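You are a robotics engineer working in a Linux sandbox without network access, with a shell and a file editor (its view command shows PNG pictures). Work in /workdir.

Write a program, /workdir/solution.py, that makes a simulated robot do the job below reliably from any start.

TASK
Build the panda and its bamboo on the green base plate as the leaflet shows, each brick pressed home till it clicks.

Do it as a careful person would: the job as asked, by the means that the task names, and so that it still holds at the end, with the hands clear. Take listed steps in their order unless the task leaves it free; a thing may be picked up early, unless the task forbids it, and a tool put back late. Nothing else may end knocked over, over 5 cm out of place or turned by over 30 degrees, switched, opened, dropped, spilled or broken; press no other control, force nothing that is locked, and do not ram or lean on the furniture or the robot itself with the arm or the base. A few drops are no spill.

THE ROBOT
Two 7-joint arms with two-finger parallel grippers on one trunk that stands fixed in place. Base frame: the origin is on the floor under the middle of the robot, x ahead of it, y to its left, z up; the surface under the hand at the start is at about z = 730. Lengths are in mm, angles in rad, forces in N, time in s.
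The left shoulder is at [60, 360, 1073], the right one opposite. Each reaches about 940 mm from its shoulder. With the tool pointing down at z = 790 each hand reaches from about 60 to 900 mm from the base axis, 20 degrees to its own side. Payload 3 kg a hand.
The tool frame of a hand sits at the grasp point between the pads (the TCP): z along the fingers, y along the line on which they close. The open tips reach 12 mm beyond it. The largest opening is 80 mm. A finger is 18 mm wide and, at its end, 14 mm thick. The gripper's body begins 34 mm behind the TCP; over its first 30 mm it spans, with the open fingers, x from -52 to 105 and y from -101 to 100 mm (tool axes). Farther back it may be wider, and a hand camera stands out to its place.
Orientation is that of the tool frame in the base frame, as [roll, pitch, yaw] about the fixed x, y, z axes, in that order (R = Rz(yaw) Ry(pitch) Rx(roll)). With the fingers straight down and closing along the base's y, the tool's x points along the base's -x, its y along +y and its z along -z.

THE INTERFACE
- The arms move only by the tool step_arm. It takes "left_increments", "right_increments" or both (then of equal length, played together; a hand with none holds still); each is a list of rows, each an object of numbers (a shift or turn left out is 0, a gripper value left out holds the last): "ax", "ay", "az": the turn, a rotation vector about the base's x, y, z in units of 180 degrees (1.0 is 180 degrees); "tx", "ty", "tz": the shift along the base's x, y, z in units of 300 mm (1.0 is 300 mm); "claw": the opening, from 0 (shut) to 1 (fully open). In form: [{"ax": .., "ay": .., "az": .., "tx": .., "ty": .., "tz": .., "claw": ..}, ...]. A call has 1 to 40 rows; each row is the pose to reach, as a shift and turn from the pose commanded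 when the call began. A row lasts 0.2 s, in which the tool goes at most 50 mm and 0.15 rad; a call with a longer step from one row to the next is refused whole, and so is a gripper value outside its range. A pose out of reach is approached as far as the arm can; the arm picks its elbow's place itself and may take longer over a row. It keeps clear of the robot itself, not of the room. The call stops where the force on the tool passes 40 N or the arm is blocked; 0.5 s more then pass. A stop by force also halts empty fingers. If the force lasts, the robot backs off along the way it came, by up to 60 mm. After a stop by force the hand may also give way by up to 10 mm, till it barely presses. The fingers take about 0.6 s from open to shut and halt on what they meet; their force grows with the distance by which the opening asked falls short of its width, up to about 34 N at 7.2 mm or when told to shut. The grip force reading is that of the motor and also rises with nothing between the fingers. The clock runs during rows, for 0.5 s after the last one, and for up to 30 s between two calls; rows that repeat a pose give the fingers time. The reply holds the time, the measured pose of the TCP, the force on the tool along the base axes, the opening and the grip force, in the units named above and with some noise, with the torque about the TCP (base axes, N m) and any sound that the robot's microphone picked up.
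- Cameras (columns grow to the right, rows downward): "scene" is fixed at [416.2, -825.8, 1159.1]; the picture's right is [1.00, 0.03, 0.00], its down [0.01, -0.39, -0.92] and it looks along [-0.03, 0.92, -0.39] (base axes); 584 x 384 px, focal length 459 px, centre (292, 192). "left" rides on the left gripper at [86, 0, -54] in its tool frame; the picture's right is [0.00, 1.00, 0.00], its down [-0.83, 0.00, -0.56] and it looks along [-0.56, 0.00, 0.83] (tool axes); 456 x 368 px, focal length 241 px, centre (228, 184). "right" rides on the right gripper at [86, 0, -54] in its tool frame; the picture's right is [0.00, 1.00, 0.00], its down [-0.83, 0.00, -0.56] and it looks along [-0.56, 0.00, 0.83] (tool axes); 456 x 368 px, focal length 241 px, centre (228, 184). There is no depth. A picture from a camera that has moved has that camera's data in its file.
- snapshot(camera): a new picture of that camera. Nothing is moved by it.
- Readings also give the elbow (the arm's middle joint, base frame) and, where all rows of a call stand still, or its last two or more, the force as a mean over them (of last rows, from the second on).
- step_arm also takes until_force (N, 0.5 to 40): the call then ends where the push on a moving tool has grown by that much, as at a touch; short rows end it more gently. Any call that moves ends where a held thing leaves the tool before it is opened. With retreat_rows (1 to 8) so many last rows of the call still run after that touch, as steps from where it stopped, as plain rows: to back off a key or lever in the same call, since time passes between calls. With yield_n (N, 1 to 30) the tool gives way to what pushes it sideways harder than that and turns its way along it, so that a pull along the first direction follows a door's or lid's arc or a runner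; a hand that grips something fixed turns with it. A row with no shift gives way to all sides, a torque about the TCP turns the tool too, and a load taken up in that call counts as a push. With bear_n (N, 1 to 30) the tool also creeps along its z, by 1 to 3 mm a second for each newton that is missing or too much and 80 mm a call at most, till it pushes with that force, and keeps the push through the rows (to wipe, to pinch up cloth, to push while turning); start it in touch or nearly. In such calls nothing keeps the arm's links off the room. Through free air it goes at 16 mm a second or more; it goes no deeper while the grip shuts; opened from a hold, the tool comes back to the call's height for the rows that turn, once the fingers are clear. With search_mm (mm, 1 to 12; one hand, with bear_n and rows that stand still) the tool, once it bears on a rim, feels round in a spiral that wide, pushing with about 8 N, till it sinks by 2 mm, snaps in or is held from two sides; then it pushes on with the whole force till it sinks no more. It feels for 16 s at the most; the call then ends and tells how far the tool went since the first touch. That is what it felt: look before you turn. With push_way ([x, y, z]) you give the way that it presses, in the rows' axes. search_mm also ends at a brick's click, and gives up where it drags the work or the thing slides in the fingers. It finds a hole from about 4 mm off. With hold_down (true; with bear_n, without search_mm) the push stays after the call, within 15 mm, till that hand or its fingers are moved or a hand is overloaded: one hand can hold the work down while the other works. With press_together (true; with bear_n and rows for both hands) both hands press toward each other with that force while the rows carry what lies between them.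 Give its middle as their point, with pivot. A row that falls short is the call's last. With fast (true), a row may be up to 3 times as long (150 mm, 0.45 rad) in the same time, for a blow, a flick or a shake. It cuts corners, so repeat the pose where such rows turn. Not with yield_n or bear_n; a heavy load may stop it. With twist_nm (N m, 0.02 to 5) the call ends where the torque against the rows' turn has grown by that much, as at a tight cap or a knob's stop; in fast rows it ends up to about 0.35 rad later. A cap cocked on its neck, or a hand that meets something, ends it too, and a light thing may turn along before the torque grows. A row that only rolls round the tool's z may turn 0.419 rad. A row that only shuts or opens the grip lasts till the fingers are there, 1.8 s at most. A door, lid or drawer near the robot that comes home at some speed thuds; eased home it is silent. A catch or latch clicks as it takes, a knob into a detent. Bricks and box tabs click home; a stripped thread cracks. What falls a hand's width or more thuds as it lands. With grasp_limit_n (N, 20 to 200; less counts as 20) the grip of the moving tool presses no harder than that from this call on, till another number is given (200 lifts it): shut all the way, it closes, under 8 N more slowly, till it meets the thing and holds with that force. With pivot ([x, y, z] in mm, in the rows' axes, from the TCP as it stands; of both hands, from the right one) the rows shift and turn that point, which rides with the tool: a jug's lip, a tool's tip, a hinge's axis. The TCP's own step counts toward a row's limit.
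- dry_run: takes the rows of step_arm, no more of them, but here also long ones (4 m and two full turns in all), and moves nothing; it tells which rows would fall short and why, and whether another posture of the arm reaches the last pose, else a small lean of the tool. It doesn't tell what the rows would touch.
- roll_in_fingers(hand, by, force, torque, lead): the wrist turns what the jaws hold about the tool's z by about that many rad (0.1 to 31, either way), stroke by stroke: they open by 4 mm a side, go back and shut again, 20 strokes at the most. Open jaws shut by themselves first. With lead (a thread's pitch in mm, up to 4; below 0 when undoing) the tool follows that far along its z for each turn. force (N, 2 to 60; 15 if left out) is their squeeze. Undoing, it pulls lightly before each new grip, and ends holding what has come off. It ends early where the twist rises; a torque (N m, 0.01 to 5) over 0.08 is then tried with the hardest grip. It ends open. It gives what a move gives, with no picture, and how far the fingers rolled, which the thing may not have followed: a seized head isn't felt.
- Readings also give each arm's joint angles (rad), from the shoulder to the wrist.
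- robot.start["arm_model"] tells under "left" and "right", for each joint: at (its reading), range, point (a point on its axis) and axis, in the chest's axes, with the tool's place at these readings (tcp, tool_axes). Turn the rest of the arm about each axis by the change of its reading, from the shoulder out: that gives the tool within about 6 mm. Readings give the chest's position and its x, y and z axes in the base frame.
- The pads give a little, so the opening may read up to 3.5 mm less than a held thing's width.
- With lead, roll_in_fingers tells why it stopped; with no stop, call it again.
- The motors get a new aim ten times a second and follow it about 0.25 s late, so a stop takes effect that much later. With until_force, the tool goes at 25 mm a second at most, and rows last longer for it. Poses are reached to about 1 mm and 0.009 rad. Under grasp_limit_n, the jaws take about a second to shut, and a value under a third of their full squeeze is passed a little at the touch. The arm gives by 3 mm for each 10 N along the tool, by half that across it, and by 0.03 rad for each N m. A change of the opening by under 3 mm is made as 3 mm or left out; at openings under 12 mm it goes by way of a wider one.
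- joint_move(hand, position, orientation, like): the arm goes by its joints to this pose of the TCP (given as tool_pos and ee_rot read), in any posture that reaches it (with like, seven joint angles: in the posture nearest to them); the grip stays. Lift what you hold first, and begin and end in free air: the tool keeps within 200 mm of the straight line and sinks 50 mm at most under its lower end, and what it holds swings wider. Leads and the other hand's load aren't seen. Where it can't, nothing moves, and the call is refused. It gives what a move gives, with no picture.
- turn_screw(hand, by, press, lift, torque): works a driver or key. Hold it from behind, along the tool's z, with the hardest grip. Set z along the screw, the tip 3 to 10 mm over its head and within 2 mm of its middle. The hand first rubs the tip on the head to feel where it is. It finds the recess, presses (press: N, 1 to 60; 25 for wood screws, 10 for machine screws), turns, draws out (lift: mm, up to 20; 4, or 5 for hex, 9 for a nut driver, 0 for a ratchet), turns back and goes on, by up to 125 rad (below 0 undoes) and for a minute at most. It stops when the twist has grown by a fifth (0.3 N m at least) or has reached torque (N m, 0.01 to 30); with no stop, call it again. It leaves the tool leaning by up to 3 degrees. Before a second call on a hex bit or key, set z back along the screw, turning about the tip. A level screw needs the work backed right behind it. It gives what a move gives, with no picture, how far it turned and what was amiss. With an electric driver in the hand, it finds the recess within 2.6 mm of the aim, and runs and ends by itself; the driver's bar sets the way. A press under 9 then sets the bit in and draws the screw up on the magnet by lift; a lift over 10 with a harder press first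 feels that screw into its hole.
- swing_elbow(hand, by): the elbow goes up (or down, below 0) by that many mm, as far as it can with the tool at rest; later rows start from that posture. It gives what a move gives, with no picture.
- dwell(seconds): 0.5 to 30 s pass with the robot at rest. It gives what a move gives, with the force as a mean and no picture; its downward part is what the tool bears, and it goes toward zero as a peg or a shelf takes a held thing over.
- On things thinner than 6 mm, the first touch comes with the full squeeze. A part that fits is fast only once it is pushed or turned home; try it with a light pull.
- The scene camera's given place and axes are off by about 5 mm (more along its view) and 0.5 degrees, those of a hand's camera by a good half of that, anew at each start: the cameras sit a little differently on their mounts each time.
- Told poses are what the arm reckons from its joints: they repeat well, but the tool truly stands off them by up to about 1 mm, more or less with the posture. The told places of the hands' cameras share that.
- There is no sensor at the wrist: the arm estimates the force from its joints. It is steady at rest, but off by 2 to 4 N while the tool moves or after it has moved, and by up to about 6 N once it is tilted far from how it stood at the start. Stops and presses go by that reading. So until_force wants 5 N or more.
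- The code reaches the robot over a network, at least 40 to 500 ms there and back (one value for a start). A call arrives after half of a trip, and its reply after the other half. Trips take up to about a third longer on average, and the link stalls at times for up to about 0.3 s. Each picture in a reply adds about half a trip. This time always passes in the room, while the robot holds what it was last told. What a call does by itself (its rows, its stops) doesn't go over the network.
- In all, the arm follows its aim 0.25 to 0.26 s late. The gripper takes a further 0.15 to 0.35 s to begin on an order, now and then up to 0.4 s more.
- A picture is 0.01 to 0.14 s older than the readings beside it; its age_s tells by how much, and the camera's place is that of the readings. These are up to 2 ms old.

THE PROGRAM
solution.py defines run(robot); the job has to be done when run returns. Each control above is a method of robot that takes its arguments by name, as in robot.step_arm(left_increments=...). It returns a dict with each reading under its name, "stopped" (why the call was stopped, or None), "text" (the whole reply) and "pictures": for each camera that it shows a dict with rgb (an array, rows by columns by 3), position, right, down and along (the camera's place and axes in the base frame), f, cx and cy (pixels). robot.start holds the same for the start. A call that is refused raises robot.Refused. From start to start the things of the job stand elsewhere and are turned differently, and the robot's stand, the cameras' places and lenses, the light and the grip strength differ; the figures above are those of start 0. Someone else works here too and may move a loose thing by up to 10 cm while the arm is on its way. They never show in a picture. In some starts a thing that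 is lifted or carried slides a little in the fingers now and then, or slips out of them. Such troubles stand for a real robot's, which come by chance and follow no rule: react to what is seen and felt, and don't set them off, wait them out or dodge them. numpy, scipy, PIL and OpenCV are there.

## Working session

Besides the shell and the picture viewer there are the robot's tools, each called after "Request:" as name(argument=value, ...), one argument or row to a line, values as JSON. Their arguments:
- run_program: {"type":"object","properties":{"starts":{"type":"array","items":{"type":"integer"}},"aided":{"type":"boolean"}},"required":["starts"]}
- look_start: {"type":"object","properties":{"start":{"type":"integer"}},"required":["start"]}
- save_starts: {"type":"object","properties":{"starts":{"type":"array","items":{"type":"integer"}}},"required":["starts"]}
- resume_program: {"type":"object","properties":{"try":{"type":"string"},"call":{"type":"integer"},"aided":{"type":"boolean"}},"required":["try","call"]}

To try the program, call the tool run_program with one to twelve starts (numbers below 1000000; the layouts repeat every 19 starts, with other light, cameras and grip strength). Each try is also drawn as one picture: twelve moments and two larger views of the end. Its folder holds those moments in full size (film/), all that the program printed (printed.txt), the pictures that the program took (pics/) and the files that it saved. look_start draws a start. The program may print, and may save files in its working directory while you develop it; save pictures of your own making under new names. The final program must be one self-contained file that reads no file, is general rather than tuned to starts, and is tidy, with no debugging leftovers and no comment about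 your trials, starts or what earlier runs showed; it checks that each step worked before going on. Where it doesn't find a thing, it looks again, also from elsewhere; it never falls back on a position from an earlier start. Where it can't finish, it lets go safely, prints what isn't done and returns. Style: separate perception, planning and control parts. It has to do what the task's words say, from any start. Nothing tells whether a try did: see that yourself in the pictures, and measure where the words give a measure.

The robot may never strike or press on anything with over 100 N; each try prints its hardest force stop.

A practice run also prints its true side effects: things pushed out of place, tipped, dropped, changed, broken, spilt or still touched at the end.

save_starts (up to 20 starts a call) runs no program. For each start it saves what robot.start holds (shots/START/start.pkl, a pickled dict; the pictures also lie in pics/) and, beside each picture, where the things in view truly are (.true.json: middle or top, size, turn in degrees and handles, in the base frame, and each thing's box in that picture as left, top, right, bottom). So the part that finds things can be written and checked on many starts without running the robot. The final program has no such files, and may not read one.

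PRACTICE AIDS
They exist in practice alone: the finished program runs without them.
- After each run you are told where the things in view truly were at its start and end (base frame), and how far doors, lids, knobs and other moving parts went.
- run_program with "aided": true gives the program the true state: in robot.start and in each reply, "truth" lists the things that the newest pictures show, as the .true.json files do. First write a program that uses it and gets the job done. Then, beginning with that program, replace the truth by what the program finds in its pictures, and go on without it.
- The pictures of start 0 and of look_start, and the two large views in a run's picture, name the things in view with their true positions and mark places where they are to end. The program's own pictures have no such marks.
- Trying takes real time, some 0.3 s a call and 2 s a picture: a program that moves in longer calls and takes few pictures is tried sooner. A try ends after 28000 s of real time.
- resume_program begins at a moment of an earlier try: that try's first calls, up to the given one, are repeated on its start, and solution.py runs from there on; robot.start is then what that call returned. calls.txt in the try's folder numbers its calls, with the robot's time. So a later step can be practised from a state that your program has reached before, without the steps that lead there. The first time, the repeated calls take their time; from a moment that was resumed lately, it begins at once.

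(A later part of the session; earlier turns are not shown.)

```bash
cd /workdir; cat src/a_model.py src/b_edges.py
```

```text
"""Builds the brick panda and its bamboo on the green base plate, as the leaflet shows.

Parts: the bricks and the leaflet's steps; perception (colour maps, edge models fitted to the hand
cameras' pictures); planning (grips, clearances, reach); control (arm moves, picking, pressing).
Lengths are in mm, angles in rad, forces in N; poses are 4 x 4 matrices in the base frame.
"""
from collections import Counter, namedtuple
from copy import copy
from functools import cached_property, lru_cache
from heapq import heappop, heappush
from itertools import islice, product

import cv2
import numpy as np
from scipy.optimize import least_squares
from scipy.spatial.transform import Rotation

# ======================================================================================
# The bricks and the leaflet
# ======================================================================================

PITCH = 16.0
BRICK_HEIGHT = 19.2
PLATE_HEIGHT = 6.4
PLAY = 0.1                  # a brick's side stands this far inside its grid cell
STUD_RADIUS = 4.7
BORE_RADIUS = 2.8
STUD_HEIGHT = 4.2

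# A kind's own frame: origin in the middle of its underside, x along its length, z up.
Kind = namedtuple("Kind", "name colour length width height")
BASE_PLATE = Kind("green base plate", "green", 10, 6, PLATE_HEIGHT)
WHITE_PLATE = Kind("white 2x2 plate", "white", 2, 2, PLATE_HEIGHT)
WHITE_1X2 = Kind("white 1x2 brick", "white", 2, 1, BRICK_HEIGHT)
WHITE_2X2 = Kind("white 2x2 brick", "white", 2, 2, BRICK_HEIGHT)
WHITE_2X4 = Kind("white 2x4 brick", "white", 4, 2, BRICK_HEIGHT)
WHITE_2X6 = Kind("white 2x6 brick", "white", 6, 2, BRICK_HEIGHT)
BLACK_1X2 = Kind("black 1x2 brick", "black", 2, 1, BRICK_HEIGHT)
BLACK_2X2 = Kind("black 2x2 brick", "black", 2, 2, BRICK_HEIGHT)
BLACK_2X4 = Kind("black 2x4 brick", "black", 4, 2, BRICK_HEIGHT)
BLACK_2X6 = Kind("black 2x6 brick", "black", 6, 2, BRICK_HEIGHT)
GREEN_2X2 = Kind("green 2x2 brick", "green", 2, 2, BRICK_HEIGHT)
ORANGE_2X2 = Kind("orange 2x2 brick", "orange", 2, 2, BRICK_HEIGHT)

# A box with studs, square to the axes of the body that it belongs to.
Block = namedtuple("Block", "colour x y z columns rows height")


# A brick's place in the leaflet: its first stud from the plate's left and from its front, its layer,
# and whether its length runs from front to back.
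Seat = namedtuple("Seat", "step kind column row layer crosswise", defaults=[False])
LEAFLET = (
    Seat(2, WHITE_2X2, 2, 3, 0),
    Seat(3, BLACK_2X4, 0, 1, 0, True), Seat(3, BLACK_2X4, 4, 1, 0, True),
    Seat(4, WHITE_2X4, 1, 3, 1), Seat(4, WHITE_PLATE, 0, 1, 1), Seat(4, WHITE_PLATE, 4, 1, 1),
    Seat(5, BLACK_2X6, 0, 3, 2),
    Seat(6, WHITE_2X6, 0, 3, 3),
    Seat(7, WHITE_2X2, 2, 3, 4), Seat(7, BLACK_1X2, 1, 3, 4, True), Seat(7, BLACK_1X2, 4, 3, 4, True),
    Seat(8, WHITE_1X2, 0, 3, 4, True), Seat(8, WHITE_1X2, 5, 3, 4, True),
    Seat(9, WHITE_2X6, 0, 3, 5),
    Seat(10, BLACK_2X2, 0, 3, 6), Seat(10, BLACK_2X2, 4, 3, 6),
    Seat(11, GREEN_2X2, 8, 1, 0), Seat(11, ORANGE_2X2, 8, 1, 1), Seat(11, GREEN_2X2, 8, 1, 2),
)
BRICK_KINDS = sorted({seat.kind for seat in LEAFLET})


def own_block(kind):
    return Block(kind.colour, 0.0, 0.0, 0.0, kind.length, kind.width, kind.height)


def seat_block(seat):
    """The seated brick in the base plate's frame."""
    kind = seat.kind
    columns, rows = (kind.width, kind.length) if seat.crosswise else (kind.length, kind.width)
    return Block(kind.colour, (seat.column + (columns - BASE_PLATE.length) / 2) * PITCH,
                 (seat.row + (rows - BASE_PLATE.width) / 2) * PITCH, PLATE_HEIGHT + seat.layer * BRICK_HEIGHT,
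                 columns, rows, kind.height)


def seat_pose(seat):
    block = seat_block(seat)
    return flat_pose(block.x, block.y, block.z, np.pi / 2 * seat.crosswise)


def build_blocks(seats):
    return (own_block(BASE_PLATE), *map(seat_block, seats))


def half_size(kind):
    return np.array([kind.length, kind.width]) * PITCH / 2


def is_thin(kind):
    return kind.height < BRICK_HEIGHT


def symmetry(kind):
    return np.pi / 2 if kind.length == kind.width else np.pi


# ======================================================================================
# Geometry
# ======================================================================================

def turn(vector):
    return Rotation.from_rotvec(vector).as_matrix()


def turn_vector(matrix):
    return Rotation.from_matrix(matrix[:3, :3]).as_rotvec()


def pose(position=(0, 0, 0), rotation=None):
    matrix = np.eye(4)
    matrix[:3, 3] = position
    if rotation is not None:
        matrix[:3, :3] = rotation
    return matrix


def flat_pose(x, y, z, yaw):
    return pose((x, y, z), turn((0, 0, yaw)))


def inverse(matrix):
    return pose(-matrix[:3, :3].T @ matrix[:3, 3], matrix[:3, :3].T)


def apply(matrix, points):
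    return np.asarray(points, float) @ matrix[:3, :3].T + matrix[:3, 3]


def nudged(matrix, step):
    """The pose shifted by step[:3] and turned about its origin by step[3:], in the outer frame's axes."""
    return pose(matrix[:3, 3] + step[:3], turn(step[3:]) @ matrix[:3, :3])


def raised(matrix, height):
    return pose((0, 0, height)) @ matrix


def difference(matrix, reference):
    """The step that nudges reference into matrix."""
    return np.r_[matrix[:3, 3] - reference[:3, 3], turn_vector(matrix[:3, :3] @ reference[:3, :3].T)]


def yaw_of(matrix):
    return np.arctan2(matrix[1, 0], matrix[0, 0])


def tilt_of(matrix):
    return np.arccos(np.clip(matrix[2, 2], -1, 1))


def wrapped(angle, period=2 * np.pi):
    return (angle + period / 2) % period - period / 2


def box_corners(low, high):
    return np.array(list(product(*zip(low, high))), float)


# ======================================================================================
# Perception: pictures and edge models
# ======================================================================================

class View:
    """A picture with the poses of its hand and its camera (x right, y down, z along the view)."""

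    def __init__(self, picture, tool, mount):
        self.rgb = np.asarray(picture["rgb"])[..., :3]
        self.tool, self.camera = tool, tool @ mount
        self.focal = picture["f"]
        self.centre = np.array([picture["cx"], picture["cy"]]) - 0.5
        self.hidden = np.zeros(self.rgb.shape[:2], np.uint8)
        self.smooth = cv2.GaussianBlur(self.rgb.astype(np.float32), (0, 0), 0.6)
        self.slope_x = cv2.Scharr(self.smooth, cv2.CV_32F, 1, 0, scale=1 / 32)
        self.slope_y = cv2.Scharr(self.smooth, cv2.CV_32F, 0, 1, scale=1 / 32)
        self.grain = max(0.4, float(np.percentile(np.linalg.norm(self.slope_x, axis=2), 40)))

    @property
    def eye(self):
        return self.camera[:3, 3]

    def project(self, points):
        local = (points - self.eye) @ self.camera[:3, :3]
        return local[..., :2] / np.maximum(local[..., 2:], 1.0) * self.focal + self.centre

    def on_level(self, pixels, z):
        """Where the rays through these pixels meet the level z."""
        flat = (np.asarray(pixels, float) - self.centre) / self.focal
        rays = np.concatenate([flat, np.ones(flat.shape[:-1] + (1,))], -1) @ self.camera[:3, :3].T
        return self.eye + rays * (z - self.eye[2]) / np.minimum(rays[..., 2:], -1e-3)

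    def outline(self, corners, grow=0):
        """Mask of the convex body with these corners."""
        mask = np.zeros_like(self.hidden)
        hull = cv2.convexHull(np.round(self.project(corners) * 16).astype(np.int32))
        cv2.fillConvexPoly(mask, hull, 1, shift=4)
        return cv2.dilate(mask, np.ones((2 * grow + 1,) * 2, np.uint8)) if grow else mask

    def shows(self, pixels, hidden=None, margin=3):
        rows, columns = self.hidden.shape
        x, y = np.round(pixels).astype(int).T
        inside = (x >= margin) & (x < columns - margin) & (y >= margin) & (y < rows - margin)
        mask = self.hidden if hidden is None else hidden
        return inside & (mask[y.clip(0, rows - 1), x.clip(0, columns - 1)] == 0)

    def sample(self, image, pixels):
        return cv2.remap(image, pixels.astype(np.float32), None, cv2.INTER_CUBIC, borderMode=cv2.BORDER_REPLICATE)

    def edge_profiles(self, pixels, normals, offsets, glint):
        """The strength of the edge along each normal at the offsets, and of what runs across it.

        With glint (pixels), a thin bright line counts as one edge at its middle, not as two beside it.
        """
        taps = pixels[:, None] + normals[:, None] * offsets[None, :, None]
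        slope_x, slope_y = self.sample(self.slope_x, taps), self.sample(self.slope_y, taps)
        nx, ny = normals[:, 0, None, None], normals[:, 1, None, None]
        slope = slope_x * nx + slope_y * ny
        bend = np.gradient(slope, offsets[1] - offsets[0], axis=1) * np.float32(glint)[:, None, None]
        return np.sqrt((slope ** 2 + bend ** 2).sum(2)), np.linalg.norm(slope_y * nx - slope_x * ny, axis=2)

    @cached_property
    def edge_field(self):
        """Thinned edges as vectors of twice their normal's angle, so that both polarities count alike."""
        xx, yy = (self.slope_x ** 2).sum(2), (self.slope_y ** 2).sum(2)
        xy = 2 * (self.slope_x * self.slope_y).sum(2)
        power = np.hypot(xx - yy, xy) + 1e-6
        angle = 0.5 * np.arctan2(xy, xx - yy)
        normal = np.dstack([np.cos(angle), np.sin(angle)])
        grid = np.dstack(np.meshgrid(np.arange(xx.shape[1]), np.arange(xx.shape[0])))
        ridge = (power >= self.sample(power, grid + normal)) & (power >= self.sample(power, grid - normal))
        weight = ridge / (power + (5 * self.grain) ** 2)
        return 2.2 * cv2.GaussianBlur(np.dstack([(xx - yy) * weight, xy * weight]).astype(np.float32), (0, 0), 0.9)


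class EdgeModel:
    """Points along the edges of a body of blocks, with their tangents."""

    def __init__(self, blocks, spacing=1.5):
        self.blocks = blocks
        half = np.array([(b.columns * PITCH / 2, b.rows * PITCH / 2, 0) for b in blocks])
        middle = np.array([(b.x, b.y, b.z) for b in blocks])
        self.low = middle - half + (PLAY, PLAY, 0)
        self.high = middle + half - (PLAY, PLAY, 0) + [(0, 0, b.height) for b in blocks]
        studs = np.array([(b.x + (i - (b.columns - 1) / 2) * PITCH, b.y + (j - (b.rows - 1) / 2) * PITCH, b.z + b.height)
                          for b in blocks for i in range(b.columns) for j in range(b.rows)])
        self.studs = studs[self._block_at(studs + (0, 0, 1)) < 0]
        parts = [*self._box_edges(spacing), *self._stud_edges(spacing)]
        self.points = np.concatenate([p[0] for p in parts])
        self.tangents = np.concatenate([np.broadcast_to(p[1], p[0].shape) for p in parts])
        self.group = np.concatenate([np.full(len(p[0]), p[2]) for p in parts])
        self.owner = np.concatenate([np.broadcast_to(p[3], len(p[0])) for p in parts])
        self.weight = np.where(self.group == self.BOX, 1.0, 0.5)
        self.glint = np.where(self.group == self.BOX, 1.1, 0.0)

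    BOX, RIM, BORE, FOOT = range(4)

    def _block_at(self, points):
        inside = ((points[:, None] > self.low) & (points[:, None] < self.high)).all(2)
        return np.where(inside.any(1), inside.argmax(1), -1)

    def _box_edges(self, spacing):
        """All box edges but for the seams between flush blocks of one colour."""
        colours = np.array([b.colour for b in self.blocks] + [""])
        for index, (low, high) in enumerate(zip(self.low, self.high)):
            for axis, sides in product(range(3), product((0, 1), repeat=2)):
                length = high[axis] - low[axis]
                count = max(2, round((length - 2) / spacing))
                points = np.zeros((count, 3))
                points[:, axis] = low[axis] + 1 + (length - 2) * (np.arange(count) + 0.5) / count
                outward = []
                for other, side in zip([a for a in range(3) if a != axis], sides):
                    points[:, other] = (low, high)[side][other]
                    outward.append(np.eye(3)[other] * (side - 0.5))
                first, second, diagonal = (colours[self._block_at(points + a * outward[0] + b * outward[1])]
                                           for a, b in ((1, -1), (-1, 1), (1, 1)))
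                own = colours[index]
                seam = ((first == own) & (second == "") | (second == own) & (first == "")) & (diagonal == "")
                buried = (first != "") & (second != "")
                yield points[~seam & ~buried], np.eye(3)[axis], self.BOX, index

    def _stud_edges(self, spacing):
        owners = self._block_at(self.studs - (0, 0, 1))
        for radius, z, group in ((STUD_RADIUS, STUD_HEIGHT, self.RIM), (BORE_RADIUS, STUD_HEIGHT, self.BORE),
                                 (STUD_RADIUS, 0.0, self.FOOT)):
            count = 2 * max(3, round(np.pi * radius / spacing / 1.3))
            angle = 2 * np.pi * (np.arange(count) + 0.5) / count
            ring = np.stack([radius * np.cos(angle), radius * np.sin(angle), np.full(count, z)], 1)
            tangent = np.stack([-np.sin(angle), np.cos(angle), np.zeros(count)], 1)
            yield ((self.studs[:, None] + ring).reshape(-1, 3), np.tile(tangent, (len(self.studs), 1)),
                   group, np.repeat(owners, count))

    def unobstructed(self, eye):
        """Which points the body itself leaves open to an eye at this place of its own frame."""
        rays = eye - self.points
        rays = np.where(np.abs(rays) < 1e-6, 1e-6, rays)
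        near = (self.low + 0.03 - self.points[:, None]) / rays[:, None]
        far = (self.high - 0.03 - self.points[:, None]) / rays[:, None]
        enter, leave = np.minimum(near, far).max(2), np.maximum(near, far).min(2)
        clear = ~((enter < leave) & (leave > 0)).any(1)
        index = np.flatnonzero(clear)
        points, rays = self.points[index], rays[index]
        foot = (self.studs[:, 2] - points[:, 2:]) / rays[:, 2:]
        top = foot + (STUD_HEIGHT - 0.05) / rays[:, 2:]
        first, last = np.maximum(np.minimum(foot, top), 0), np.maximum(foot, top)
        dx, dy = self.studs[:, 0] - points[:, :1], self.studs[:, 1] - points[:, 1:2]
        closest = (dx * rays[:, :1] + dy * rays[:, 1:2]) / (rays[:, :1] ** 2 + rays[:, 1:2] ** 2)
        closest = np.minimum(np.maximum(closest, first), last)
        gap = np.hypot(dx - closest * rays[:, :1], dy - closest * rays[:, 1:2])
        clear[index] = ~((last > 0) & (gap < STUD_RADIUS - 0.05)).any(1)
        return clear

    def corners(self, index=0):
        """Corners of a hull round one block and its studs."""
        low, high = self.low[index], self.high[index]
        inset = np.array([1, 1, 0]) * (PITCH / 2 - STUD_RADIUS)
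        return np.r_[box_corners(low, high), box_corners(low + inset, high - inset + (0, 0, STUD_HEIGHT))]

    def seen(self, view, placed, hidden=None):
        """Indices of the points that the view shows of the body at this pose."""
        index = np.flatnonzero(self.unobstructed(apply(inverse(placed), view.eye)))
        points = apply(placed, self.points[index])
        ahead = (points - view.eye) @ view.camera[:3, 2] > 15
        return index[ahead & view.shows(view.project(points), hidden)]

    def image_edges(self, view, placed, index):
        """Base-frame places, pixels and image normals of some of the points."""
        points = apply(placed, self.points[index])
        pixels = view.project(points)
        way = view.project(points + 0.1 * self.tangents[index] @ placed[:3, :3].T) - pixels
        way /= np.maximum(np.linalg.norm(way, axis=1, keepdims=True), 1e-9)
        return points, pixels, np.stack([-way[:, 1], way[:, 0]], 1)


@lru_cache(maxsize=None)
def edge_model(blocks, spacing=1.5):
    return EdgeModel(blocks, spacing)


def nearest_edges(view, pixels, normals, glint, reach):
    """For each pixel the offset along its normal to the likeliest edge, and how distinct that is (0 to 1)."""
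    step = 0.5
    count = int(np.ceil((reach * 2 + 1) / step))
    offsets = np.arange(-count, count + 1) * step
    along, across = view.edge_profiles(pixels, normals, offsets, glint)
    before, peak, after = along[:, :-2], along[:, 1:-1], along[:, 2:]
    is_peak = (peak >= before) & (peak > after)
    place = offsets[1:-1] + step * 0.5 * (before - after) / np.minimum(before - 2 * peak + after, -1e-6)
    place = np.where(is_peak, place, 0.0)
    distinct = peak ** 2 / (peak ** 2 + 4 * across[:, 1:-1] ** 2 + (4 * view.grain) ** 2) * is_peak
    best = (distinct * peak ** 0.3 * np.exp(-0.5 * (place / reach) ** 2)).argmax(1)
    rows = np.arange(len(pixels))
    return place[rows, best], distinct[rows, best]


Fit = namedtuple("Fit", "pose support information count")


def fit_pose(model, views, guess, spread, reaches=(2.5, 1.8, 1.2, 0.9, 0.7, 0.7), prior=None, hidden=None):
    """Draws the model's edges onto those of the views.

    spread holds the standard deviations of the pose about prior (the guess, if left out), or is its
    information matrix. The fit's support is the share of the model's points that found an edge.
    """
    prior = guess if prior is None else prior
    spread = np.asarray(spread, float)
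    firmness = spread if spread.ndim == 2 else np.diag(spread ** -2.0)
    placed, support, information, count = guess, 0.0, firmness, 0
    for round_, reach in enumerate(reaches):
        if round_ % 3 == 0:
            shown = [(view, model.seen(view, placed, hidden)) for view in views]
            shown = [(view, index) for view, index in shown if len(index)]
            count = sum(len(index) for _, index in shown)
            if count < 12:
                return Fit(guess, 0.0, firmness, count)
        slopes, offsets, weights = [], [], []
        for view, index in shown:
            points, pixels, normals = model.image_edges(view, placed, index)
            offset, distinct = nearest_edges(view, pixels, normals, model.glint[index], reach)
            depth = (points - view.eye) @ view.camera[:3, 2]
            inward = -(normals * (pixels - view.centre)).sum(1) / view.focal
            pull = np.c_[normals, inward] @ view.camera[:3, :3].T * (view.focal / depth)[:, None]
            slopes.append(np.c_[pull, np.cross(points - placed[:3, 3], pull)])
            offsets.append(offset)
            weights.append(distinct * model.weight[index])
        slopes, offsets, weights = map(np.concatenate, (slopes, offsets, weights))
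        away = difference(placed, prior)
        step = np.zeros(6)
        for _ in range(4):
            miss = offsets - slopes @ step
            weight = weights / (1 + (miss / (0.6 * reach)) ** 2) ** 2
            information = slopes.T @ (slopes * weight[:, None]) + firmness
            step = np.linalg.solve(information, slopes.T @ (weight * offsets) - firmness @ away)
        placed = nudged(placed, step)
        support = float((weights * np.exp(-0.5 * ((offsets - slopes @ step) / 0.7) ** 2)).sum()
                        / sum(model.weight[index].sum() for _, index in shown))
    return Fit(placed, support, information, count)


def doubled(normals, weights):
    """Normals as the edge field holds them, with weights that add up to 1."""
    x, y = normals.T
    return np.stack([x * x - y * y, 2 * x * y], 1) * (weights / weights.sum())[:, None]


def best_match(view, model, placed, sweeps, pivot, hidden=None):
    """Of the poses round placed, the one whose edges lie best on the view's.

    Each sweep holds a step (shift and turn about the pivot) and how many of them to go to either side.
    """
    index = model.seen(view, placed, hidden)
    if len(index) < 12:
        return placed
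    index = index[::1 + len(index) // 400]
    points, _, normals = model.image_edges(view, placed, index)
    counts = np.array(list(product(*(range(-count, count + 1) for _, count in sweeps))))
    steps = counts @ np.array([step for step, _ in sweeps])
    moved = (points - pivot) @ turn(steps[:, 3:]).transpose(0, 2, 1) + pivot + steps[:, None, :3]
    field = cv2.remap(cv2.GaussianBlur(view.edge_field, (0, 0), 0.9), view.project(moved).astype(np.float32), None,
                      cv2.INTER_LINEAR)
    step = steps[(field * doubled(normals, model.weight[index])).sum((1, 2)).argmax()]
    return nudged(pose(pivot), step) @ pose(-pivot) @ placed


def match_scores(view, model, placed, radius, region=None, hidden=None):
    """How well the body's picture matches the view at each shift of up to radius pixels.

    With a region (a map of the body's colour), its outline also has to enclose that colour.
    """
    index = model.seen(view, placed, hidden)
    if len(index) < 12:
        return np.zeros((2 * radius + 1,) * 2)
    _, pixels, normals = model.image_edges(view, placed, index)
    low = np.floor(pixels.min(0)).astype(int) - 5
    size = np.ceil(pixels.max(0)).astype(int) + 6 - low
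    template = np.zeros((size[1], size[0], 2), np.float32)
    np.add.at(template, tuple((np.round(pixels).astype(int) - low).T[::-1]), doubled(normals, model.weight[index]))
    scores = cv2.matchTemplate(window(view.edge_field, low - radius, size + 2 * radius), template, cv2.TM_CCORR)
    if region is not None:
        inside, ring = inside_and_ring(window(view.outline(apply(placed, model.corners())), low, size))
        template = (inside / max(inside.sum(), 1) - ring / max(ring.sum(), 1)).astype(np.float32)
        scores = scores + cv2.matchTemplate(window(region, low - radius, size + 2 * radius), template, cv2.TM_CCORR)
    return scores


def window(image, low, size):
    """A cut of the image, filled up with zeros beyond its border."""
    shift = np.float32([[1, 0, -low[0]], [0, 1, -low[1]]])
    return cv2.warpAffine(image, shift, (int(size[0]), int(size[1])), flags=cv2.INTER_NEAREST)


def disc(radius):
    return cv2.getStructuringElement(cv2.MORPH_ELLIPSE, (2 * radius + 1,) * 2)


def inside_and_ring(outline):
    """The inner part of a mask, and a band a little outside it."""
    return cv2.erode(outline, disc(1)) > 0, cv2.dilate(outline, disc(4)) > cv2.dilate(outline, disc(1))


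def slide_to_match(view, model, placed, radius, region=None, hidden=None, anchor=None):
    """The best score within radius pixels, and the pose slid there at its own height."""
    scores = match_scores(view, model, placed, radius, region, hidden)
    row, column = np.unravel_index(scores.argmax(), scores.shape)
    anchor = apply(placed, (0, 0, model.high[0, 2])) if anchor is None else anchor
    there = view.on_level(view.project(anchor) + (column - radius, row - radius), anchor[2])
    return float(scores[row, column]), nudged(placed, np.r_[there - anchor, 0, 0, 0])
```

```bash
cd /workdir; cat src/c_colour.py src/d_table.py src/e_locate.py
```

```text
# ======================================================================================
# Perception: colours, and finding loose bricks
# ======================================================================================

def ramp(values, zero, one):
    return np.clip((values - zero) / (one - zero), 0, 1).astype(np.float32)


def tints(rgb):
    """Warmth (red over blue), greenness and brightness of each pixel, as logarithms."""
    red, green, blue = cv2.split(np.log(cv2.GaussianBlur(rgb.astype(np.float32), (0, 0), 0.8) + 4))
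    return red - blue, green - (red + blue) / 2, green


def mat_tint(views, near=None):
    """Warmth and greenness of the mat in these views: the bluest of the large, even patches."""
    warmth, greenness = (np.concatenate([tints(v.rgb)[i][v.hidden == 0] for v in views]) for i in (0, 1))
    plain = np.abs(greenness) < 0.2
    counts, bins = np.histogram(warmth[plain], 150, (-1.5, 1.5))
    counts = np.convolve(counts, [1, 2, 3, 2, 1], "same") / 3
    middles = bins[:-1] + 0.01
    if near is None:
        first = middles[np.argmax(counts > 0.35 * counts.max())]
        counts = counts * (middles < first + 0.15)
    else:
        counts = counts * (np.abs(middles - near[0]) < 0.12)
        if counts.max() < 0.05 * len(warmth):
            return near
    mat = plain & (np.abs(warmth - middles[counts.argmax()]) < 0.05)
    return float(np.median(warmth[mat])), float(np.median(greenness[mat]))


def colour_maps(view, reference):
    """How much each pixel looks like mat, wood or a brick's colour. The mat's tint takes the camera's cast out."""
    warmth, greenness, brightness = tints(view.rgb)
    reference = mat_tint([view], reference)
    warmth, greenness = warmth - reference[0], greenness - reference[1]
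    shown = view.hidden == 0
    mat = (np.abs(warmth) < 0.17) & (np.abs(greenness) < 0.07) & shown
    wood = (warmth > 0.58) & (warmth < 1.2) & (greenness > -0.05) & (greenness < 0.2) & shown
    ground = mat | wood
    if not ground.any():
        ground = shown
    ground = ground & (brightness > np.median(brightness[ground]) - 0.9)
    for _ in range(2):
        small = cv2.resize(np.dstack([brightness * ground, ground]).astype(np.float32), None, fx=0.25, fy=0.25,
                           interpolation=cv2.INTER_AREA)
        small = cv2.GaussianBlur(small, (0, 0), 5) + 0.01 * cv2.GaussianBlur(small, (0, 0), 25) + 1e-5 * small.mean((0, 1))
        light = brightness - cv2.resize(small[..., 0] / small[..., 1], brightness.shape[::-1])
        ground = ground & (light > -0.45)
    green = ramp(greenness - 0.25 * np.maximum(warmth - 0.5, 0), 0.1, 0.2)
    orange = ramp(warmth, 1.1, 1.35) * ramp(light, -1.2, -0.8)
    grey = ramp(warmth, 0.12, 0.22) * ramp(warmth, 0.62, 0.5) * ramp(greenness, -0.14, -0.08)
    white = np.maximum(grey * ramp(light, -0.45, -0.1), ramp(light, 0.2, 0.35) * ramp(warmth, 0.62, 0.5))
    black = np.maximum(grey * ramp(light, 0.0, -0.25), ramp(light, -0.5, -0.8))
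    maps = {"mat": mat & ground, "wood": wood & ground, "green": green, "orange": orange,
            "white": white * (1 - green), "black": black * (1 - green) * (1 - orange)}
    return {name: np.float32(values * shown) for name, values in maps.items()}


Sighting = namedtuple("Sighting", "kind pose quality")


def loose_model(kind):
    return edge_model((own_block(kind),), 2.5 if kind is BASE_PLATE else 1.5)


def outline_quality(view, maps, kind, placed):
    """How well the kind's outline at this pose parts its colour from the surroundings, and how much of those is bare."""
    outline = view.outline(apply(placed, loose_model(kind).corners()))
    inside, ring = inside_and_ring(outline)
    inside, ring = inside & (view.hidden == 0), ring & (view.hidden == 0)
    if inside.sum() < 10 or ring.sum() < 10:
        return 0.0, 0.0
    colour = maps[kind.colour]
    return colour[inside].mean() - colour[ring].mean(), (maps["mat"] + maps["wood"])[ring].mean()


def judge(view, maps, kind, guess, spread):
    """Fits a kind near a guess. The quality adds up edges and outline; a true brick gets over 1."""
    fit = fit_pose(loose_model(kind), [view], guess, spread, reaches=(1.8, 1.3, 1.0, 0.8))
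    return Sighting(kind, fit.pose, fit.support + outline_quality(view, maps, kind, fit.pose)[0])


def explain_patch(view, maps, patch, kinds, level):
    """The sightings of all kinds that could lie in a patch of their colour, the likeliest first."""
    rows, columns = np.nonzero(patch)
    middle = np.array([columns.min() + columns.max(), rows.min() + rows.max()]) / 2
    extent = max(np.ptp(rows), np.ptp(columns)) / 2
    region = maps[kinds[0].colour] * cv2.dilate(patch, np.ones((7, 7), np.uint8))
    sightings = []
    for kind in kinds:
        model = loose_model(kind)
        x, y, _ = view.on_level(middle, level + kind.height * 0.6)
        area = view.outline(apply(flat_pose(x, y, level, 0), model.corners())).sum()
        if not 0.5 < len(rows) / max(area, 1) < 9:
            continue
        radius = int(np.clip(extent - 0.4 * np.sqrt(area), 4, 60))
        step = min(0.2, 0.45 / kind.length)
        matches = [slide_to_match(view, model, flat_pose(x, y, level, yaw), radius, region)
                   for yaw in np.arange(0, symmetry(kind), step)]
        _, guess = max(matches, key=lambda match: match[0])
        sightings.append(judge(view, maps, kind, guess, [3, 3, 3, 0.05, 0.05, 0.1]))
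    return sorted(sightings, key=lambda s: -s.quality)


def find_bricks(view, maps, kinds, level, wanted=lambda place: True):
    """All upright bricks of these kinds in a view: for each, its sightings as the kinds that it may be."""
    found = []
    for colour in sorted({kind.colour for kind in kinds}):
        alike = [kind for kind in kinds if kind.colour == colour]
        mask = cv2.morphologyEx(np.uint8(maps[colour] > 0.4), cv2.MORPH_CLOSE, np.ones((2, 2), np.uint8))
        for _ in range(3):
            mask = cv2.morphologyEx(mask, cv2.MORPH_OPEN, np.ones((4, 4), np.uint8))
            count, labels, _, middles = cv2.connectedComponentsWithStats(mask)
            for label in range(1, count):
                patch = np.uint8(labels == label)
                ring = inside_and_ring(patch)[1] & (view.hidden == 0)
                bare = (maps["mat"] + maps["wood"])[ring].sum() / max(ring.sum(), 1)
                sightings = []
                if bare > 0.3 and wanted(view.on_level(middles[label], level + 10)):
                    sightings = explain_patch(view, maps, patch, alike, level)
                if not sightings or sightings[0].quality < 0.9:
                    mask[patch > 0] = 0
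                    continue
                corners = apply(sightings[0].pose, loose_model(sightings[0].kind).corners())
                mask[view.outline(corners, grow=2) > 0] = 0
                if view.shows(view.project(corners), margin=2).all():
                    found.append(sightings)
    return found


# ======================================================================================
# Perception: the table, and the cameras' mounts
# ======================================================================================

TABLE_LEVEL = 730.0
MAT_THICKNESS = 6.0
LOW_THING_HEIGHT = 45.0
LEAFLET_SLOPE = np.tan(np.radians(60))


class TableMap:
    """The mat's outline and the heights of whatever else stands on the table, carved from the views."""

    CELL = 3.0
    ORIGIN = np.array([100.0, -850.0])
    SHAPE = (340, 570)

    def __init__(self, looks, mat_level):
        self.mat_level, self.table_level = mat_level, mat_level - MAT_THICKNESS
        self.places = self.ORIGIN + self.CELL * np.dstack(np.mgrid[:self.SHAPE[0], :self.SHAPE[1]])
        self._widened = {}
        self._find_mat(looks)
        self._carve(looks)

    def _read(self, view, image, level):
        pixels = view.project(np.dstack([self.places, np.full(self.SHAPE, level)]))
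        return cv2.remap(image, pixels.astype(np.float32), None, cv2.INTER_LINEAR)

    def _find_mat(self, looks):
        mat = sum(self._read(view, maps["mat"], self.mat_level) for view, maps in looks)
        wood = sum(self._read(view, maps["wood"], self.mat_level) for view, maps in looks)
        mask = cv2.morphologyEx(np.uint8(mat > wood + 0.3), cv2.MORPH_OPEN, np.ones((7, 7), np.uint8))
        _, labels, stats, _ = cv2.connectedComponentsWithStats(mask, connectivity=4)
        points = self.places[labels == 1 + stats[1:, cv2.CC_STAT_AREA].argmax()]
        middle, size, degrees = cv2.minAreaRect(points.astype(np.float32))
        self.mat_pose = flat_pose(*middle, self.mat_level, np.radians(degrees))
        self.mat_half = np.array(size) / 2 + self.CELL / 2

    def within_mat(self, points):
        """How far inside the mat's edge the points lie; below 0 outside."""
        points = np.asarray(points, float)
        local = (points[..., :2] - self.mat_pose[:2, 3]) @ self.mat_pose[:2, :2]
        return (self.mat_half - np.abs(local)).min(-1)

    def ground(self, points, margin=0.0):
        return np.where(self.within_mat(points) > -margin, self.mat_level, self.table_level)

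    def _carve(self, looks):
        """A place is free from the height at which some camera sees bare table through it."""
        bare = []
        for view, maps in looks:
            pixels = np.dstack(np.meshgrid(np.arange(view.rgb.shape[1]), np.arange(view.rgb.shape[0])))
            on_mat = self.within_mat(view.on_level(pixels, self.mat_level)) > -8
            mask = np.uint8(maps["wood"] + maps["mat"] * on_mat + maps.get("brick", 0) > 0.5)
            mask = cv2.morphologyEx(mask, cv2.MORPH_CLOSE, np.ones((4, 4), np.uint8))
            bare.append(np.float32(cv2.morphologyEx(mask, cv2.MORPH_OPEN, np.ones((7, 7), np.uint8))))
        height = np.full(self.SHAPE, 300.0)
        for level in np.r_[240:80:-20, 80:-1:-8]:
            free = sum(self._read(view, mask, self.table_level + level) for (view, _), mask in zip(looks, bare)) > 0.5
            height[free] = level
        _, labels, stats, _ = cv2.connectedComponentsWithStats(np.uint8(height == 0))
        top = np.zeros(self.SHAPE, np.uint8)
        cv2.fillConvexPoly(top, cv2.convexHull(cv2.findNonZero(np.uint8(labels == 1 + stats[1:, cv2.CC_STAT_AREA].argmax()))), 1)
        self.top = top > 0
        behind = np.maximum.accumulate(self.top, axis=0)
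        on_mat = self.within_mat(self.places) > 4
        height[~behind | on_mat | ~np.maximum.accumulate(on_mat.any(1))[:, None]] = 0
        # What the views can't bound is taken to rise no more steeply than the leaflet on its stand.
        depth = cv2.distanceTransform(np.uint8(height > 0), cv2.DIST_L2, 5) * self.CELL
        self.height = np.minimum(height, np.maximum(LOW_THING_HEIGHT, LEAFLET_SLOPE * depth + 8))

    def resting_poses(self, kind, placed):
        """The ways in which an upright brick may lie here: flat on the mat or table, or aslant over the mat's edge."""
        (x, y, _), yaw = placed[:3, 3], yaw_of(placed)
        corners = self.within_mat(apply(flat_pose(x, y, 0, yaw), box_corners((*-half_size(kind), 0), (*half_size(kind), 0))))
        middle = self.within_mat((x, y))
        poses = []
        if middle > -8:
            poses.append(flat_pose(x, y, self.mat_level, yaw))
        if corners.max() < 8:
            poses.append(flat_pose(x, y, self.table_level, yaw))
        if middle < 8 and corners.max() > -5:
            inward = np.array([self.within_mat((x + 1, y)) - middle, self.within_mat((x, y + 1)) - middle, 0])
            slope = MAT_THICKNESS / max(-corners.min(), 16)
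            level = self.table_level + slope * (middle - corners.min())
            poses.append(nudged(flat_pose(x, y, level, yaw), np.r_[0, 0, 0, slope * np.cross(inward, (0, 0, 1))]))
        return poses

    def tops(self, points, margin):
        """The level of the highest thing beside the mat that comes within the margin of each point."""
        cells = round(margin / self.CELL)
        if cells not in self._widened:
            self._widened[cells] = cv2.dilate(self.height, disc(cells))
        index = np.round((points[:, :2] - self.ORIGIN) / self.CELL).astype(int).clip(0, np.array(self.SHAPE) - 1)
        return self.table_level + self._widened[cells][tuple(index.T)]


def solve_mount(shots, mount, level):
    """The camera's true pose on the hand, and the base plate's pose, from fits of the plate in several views.

    The plate lies flat at the level that the hand has felt.
    """
    slack = np.diag([0.3, 0.3, 0.3, 0.0015, 0.0015, 0.001]) ** 2
    seen = [(view.tool, inverse(view.camera) @ fit.pose,
             np.linalg.cholesky(np.linalg.inv(np.linalg.inv(fit.information) + slack)).T) for view, fit in shots]

    def unpack(values):
        return mount @ nudged(np.eye(4), values[:6]), flat_pose(values[6], values[7], level, values[8])

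    def misses(values):
        trial, plate = unpack(values)
        rows = [weight @ difference(tool @ trial @ local, plate) for tool, local, weight in seen]
        return np.concatenate(rows + [values[:6] / [4, 4, 8, 0.008, 0.008, 0.008]])
    first = shots[0][1].pose
    solution = least_squares(misses, np.r_[np.zeros(6), first[:2, 3], yaw_of(first)], loss="soft_l1", x_scale="jac")
    return unpack(solution.x)
# ======================================================================================
# Perception: close looks at a loose brick, a held brick and the build
# ======================================================================================

X, Y, Z, ABOUT_X, ABOUT_Y, ABOUT_Z = np.eye(6)


def middle_of(kind, placed):
    return apply(placed, (0, 0, kind.height / 2))


def is_aslant(placed):
    return tilt_of(placed) > 0.04


def settle_loose(views, table, kind, guess, search=False):
    """The kind's best fit to the views among its resting poses near the guess."""
    model, fits = loose_model(kind), []
    for rest in table.resting_poses(kind, guess):
        start = rest
        if search:
            start = best_match(views[0], model, rest, [(X, 8), (Y, 8), (0.03 * ABOUT_Z, 5)], middle_of(kind, rest))
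        aslant = is_aslant(rest)
        spread = [4, 4, 2, 0.06, 0.06, 0.1] if aslant else [4, 4, 0.3, 0.002, 0.002, 0.1]
        fit = fit_pose(model, views, start, spread)
        fits.append(fit._replace(support=fit.support - 0.03 * aslant))
    return max(fits, key=lambda fit: fit.support)


def identify_loose(view, table, brick):
    """The likeliest kind and pose of a brick in a close view of the place where it was sighted."""
    sightings = []
    for kind, sighting in brick.sightings.items():
        fit = settle_loose([view], table, kind, sighting.pose, search=True)
        sightings.append(Sighting(kind, fit.pose, fit.support))
    return max(sightings, key=lambda sighting: sighting.quality)


def locate_held(view, kind, held):
    """The fit of the brick between the fingers. It slides and turns in the plane of the pads; a thin plate also cocks."""
    model, expected = loose_model(kind), view.tool @ held
    axes = np.kron(np.eye(2), view.tool[:3, :3])
    nothing = np.zeros_like(view.hidden)

    def fit_from(guess, pitch_spread):
        firmness = axes @ np.diag(np.array([2, 0.5, 2, 0.05 if is_thin(kind) else 0.006, pitch_spread, 0.006]) ** -2.0) @ axes.T
        return fit_pose(model, [view], guess, firmness, hidden=nothing)

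    middle = middle_of(kind, expected)
    ray = (middle - view.eye) / np.linalg.norm(middle - view.eye)
    sweeps = [(np.r_[1.5 * ray, 0, 0, 0], 6), (np.r_[0.6 * np.cross(ray, view.tool[:3, 1]), 0, 0, 0], 16),
              (axes @ ABOUT_Y * 0.05, 6)]
    slid = fit_from(best_match(view, model, expected, sweeps, middle, nothing), 0.05)
    shifted = fit_from(nudged(expected, np.r_[middle_of(kind, slid.pose) - middle, 0, 0, 0]), 0.001)
    still = fit_from(expected, 0.001)
    return max((still, 0.0), (shifted, 0.02), (slid, 0.07), key=lambda pair: pair[0].support - pair[1])[0]


def edge_support(view, model, placed, chosen, hidden=None):
    """The share of the chosen points in sight that lie on an edge, and their number."""
    index = model.seen(view, placed, hidden)
    index = index[chosen[index]]
    if not len(index):
        return 0.0, 0
    offset, distinct = nearest_edges(view, *model.image_edges(view, placed, index)[1:], model.glint[index], 1.0)
    return float((distinct * np.exp(-0.5 * offset ** 2)).mean()), len(index)


def locate_build(view, seats, plate, hidden=None, reach=5):
    """The fit of the base plate with the bricks on it, or None where it isn't within reach mm of that pose."""
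    model = edge_model(build_blocks(seats))
    sweeps = [(X * reach / 5, 5), (Y * reach / 5, 5), (0.0025 * reach * ABOUT_Z, 4)]
    guess = best_match(view, model, plate, sweeps, plate[:3, 3], hidden)
    fit = fit_pose(model, [view], guess, [3, 3, 1, 0.002, 0.002, 0.03], hidden=hidden)
    # The studs also fit a whole pitch to the side; the outline doesn't.
    outlines = [edge_support(view, model, fit.pose @ pose(PITCH * np.array(shift)), model.group == model.BOX, hidden)[0]
                for shift in ((0, 0, 0), (1, 0, 0), (-1, 0, 0), (0, 1, 0), (0, -1, 0))]
    return fit if fit.support > 0.4 and outlines[0] > max(outlines[1:]) - 0.05 else None


def search_build(view, seats, plate, hidden=None):
    """The fit of the build anywhere in the view, or None. Of two that fit alike, the one less turned from plate."""
    model = edge_model(build_blocks(seats))
    yaws = np.arange(-np.pi / 2, np.pi / 2, 0.05) if not seats else np.arange(-np.pi, np.pi, 0.05)
    matches = [slide_to_match(view, model, plate @ flat_pose(0, 0, 0, yaw), 130, hidden=hidden) for yaw in yaws]
    fits = []
    for _, guess in sorted(matches, key=lambda match: -match[0])[:6]:
        guess = slide_to_match(view, model, guess, 25, hidden=hidden)[1]
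        fits.append(locate_build(view, seats, guess, hidden))
    return max(filter(None, fits), key=lambda fit: fit.support, default=None)


# ======================================================================================
# Perception: what is known of the scene
# ======================================================================================

class LooseBrick:
    """A brick on the table, with a sighting for each kind that it may be."""

    def __init__(self, sightings):
        self.sightings = {s.kind: s for s in sightings}
        self.kind, self.pose, self.quality = max(sightings, key=lambda s: s.quality)

    def overlaps(self, other):
        return any((np.abs(apply(inverse(a.pose), b.pose[:3, 3])[:2]) < half_size(a.kind) + 4).all()
                   for a, b in ((self, other), (other, self)))


class Scene:
    """The table, the loose bricks, and the base plate with the bricks seated so far."""

    def __init__(self):
        self.level = TABLE_LEVEL + MAT_THICKNESS
        self.table = None
        self.plate = None
        self.seats = ()
        self.loose = []

    def find_plate(self, looks):
        found = [sightings[0] for view, maps in looks for sightings in find_bricks(view, maps, [BASE_PLATE], self.level)]
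        best = max(found, key=lambda sighting: sighting.quality, default=None)
        if best is not None and best.quality > 1.0:
            self.set_plate(best.pose)
        return self.plate is not None

    def set_plate(self, placed):
        self.plate = flat_pose(*placed[:2, 3], self.level, yaw_of(placed))

    def build_outline(self, view, grow=2):
        model = edge_model(build_blocks(self.seats))
        return np.max([view.outline(apply(self.plate, model.corners(i)), grow) for i in range(len(model.blocks))], 0)

    def take_stock(self, looks):
        """Finds the loose bricks in these views. They replace those that the views should have shown."""
        kinds = sorted({seat.kind for seat in LEAFLET[len(self.seats):]})
        sighted = []
        for view, maps in looks:
            build = self.build_outline(view)
            maps["brick"] = np.float32(build)
            outside = {name: values * (1 - build) for name, values in maps.items()}
            for sightings in find_bricks(view, outside, kinds, self.level - 1, lambda at: self.table.within_mat(at) > -150):
                if sightings[0].quality > 1.05:
                    sighted.append(LooseBrick([s for s in sightings if s.quality > sightings[0].quality - 0.35
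                                               or s.kind.length == sightings[0].kind.length]))
                    corners = apply(sightings[0].pose, loose_model(sightings[0].kind).corners())
                    maps["brick"] += view.outline(corners, grow=3) * (sightings[0].quality > 1.15)
        bricks = []
        for brick in sorted(sighted, key=lambda brick: -brick.quality):
            if not any(brick.overlaps(other) for other in bricks):
                bricks.append(brick)
        views = [view for view, _ in looks]
        bricks = [LooseBrick([Sighting(s.kind, fit.pose, s.quality + fit.support) for s in brick.sightings.values()
                              for fit in [settle_loose(views, self.table, s.kind, s.pose)]]) for brick in bricks]

        def in_sight(brick):
            corners = apply(brick.pose, loose_model(brick.kind).corners())
            return any(view.shows(view.project(corners), view.hidden | self.build_outline(view), 8).all() for view in views)
        self.loose = bricks + [old for old in self.loose if not in_sight(old) and not any(map(old.overlaps, bricks))]
```

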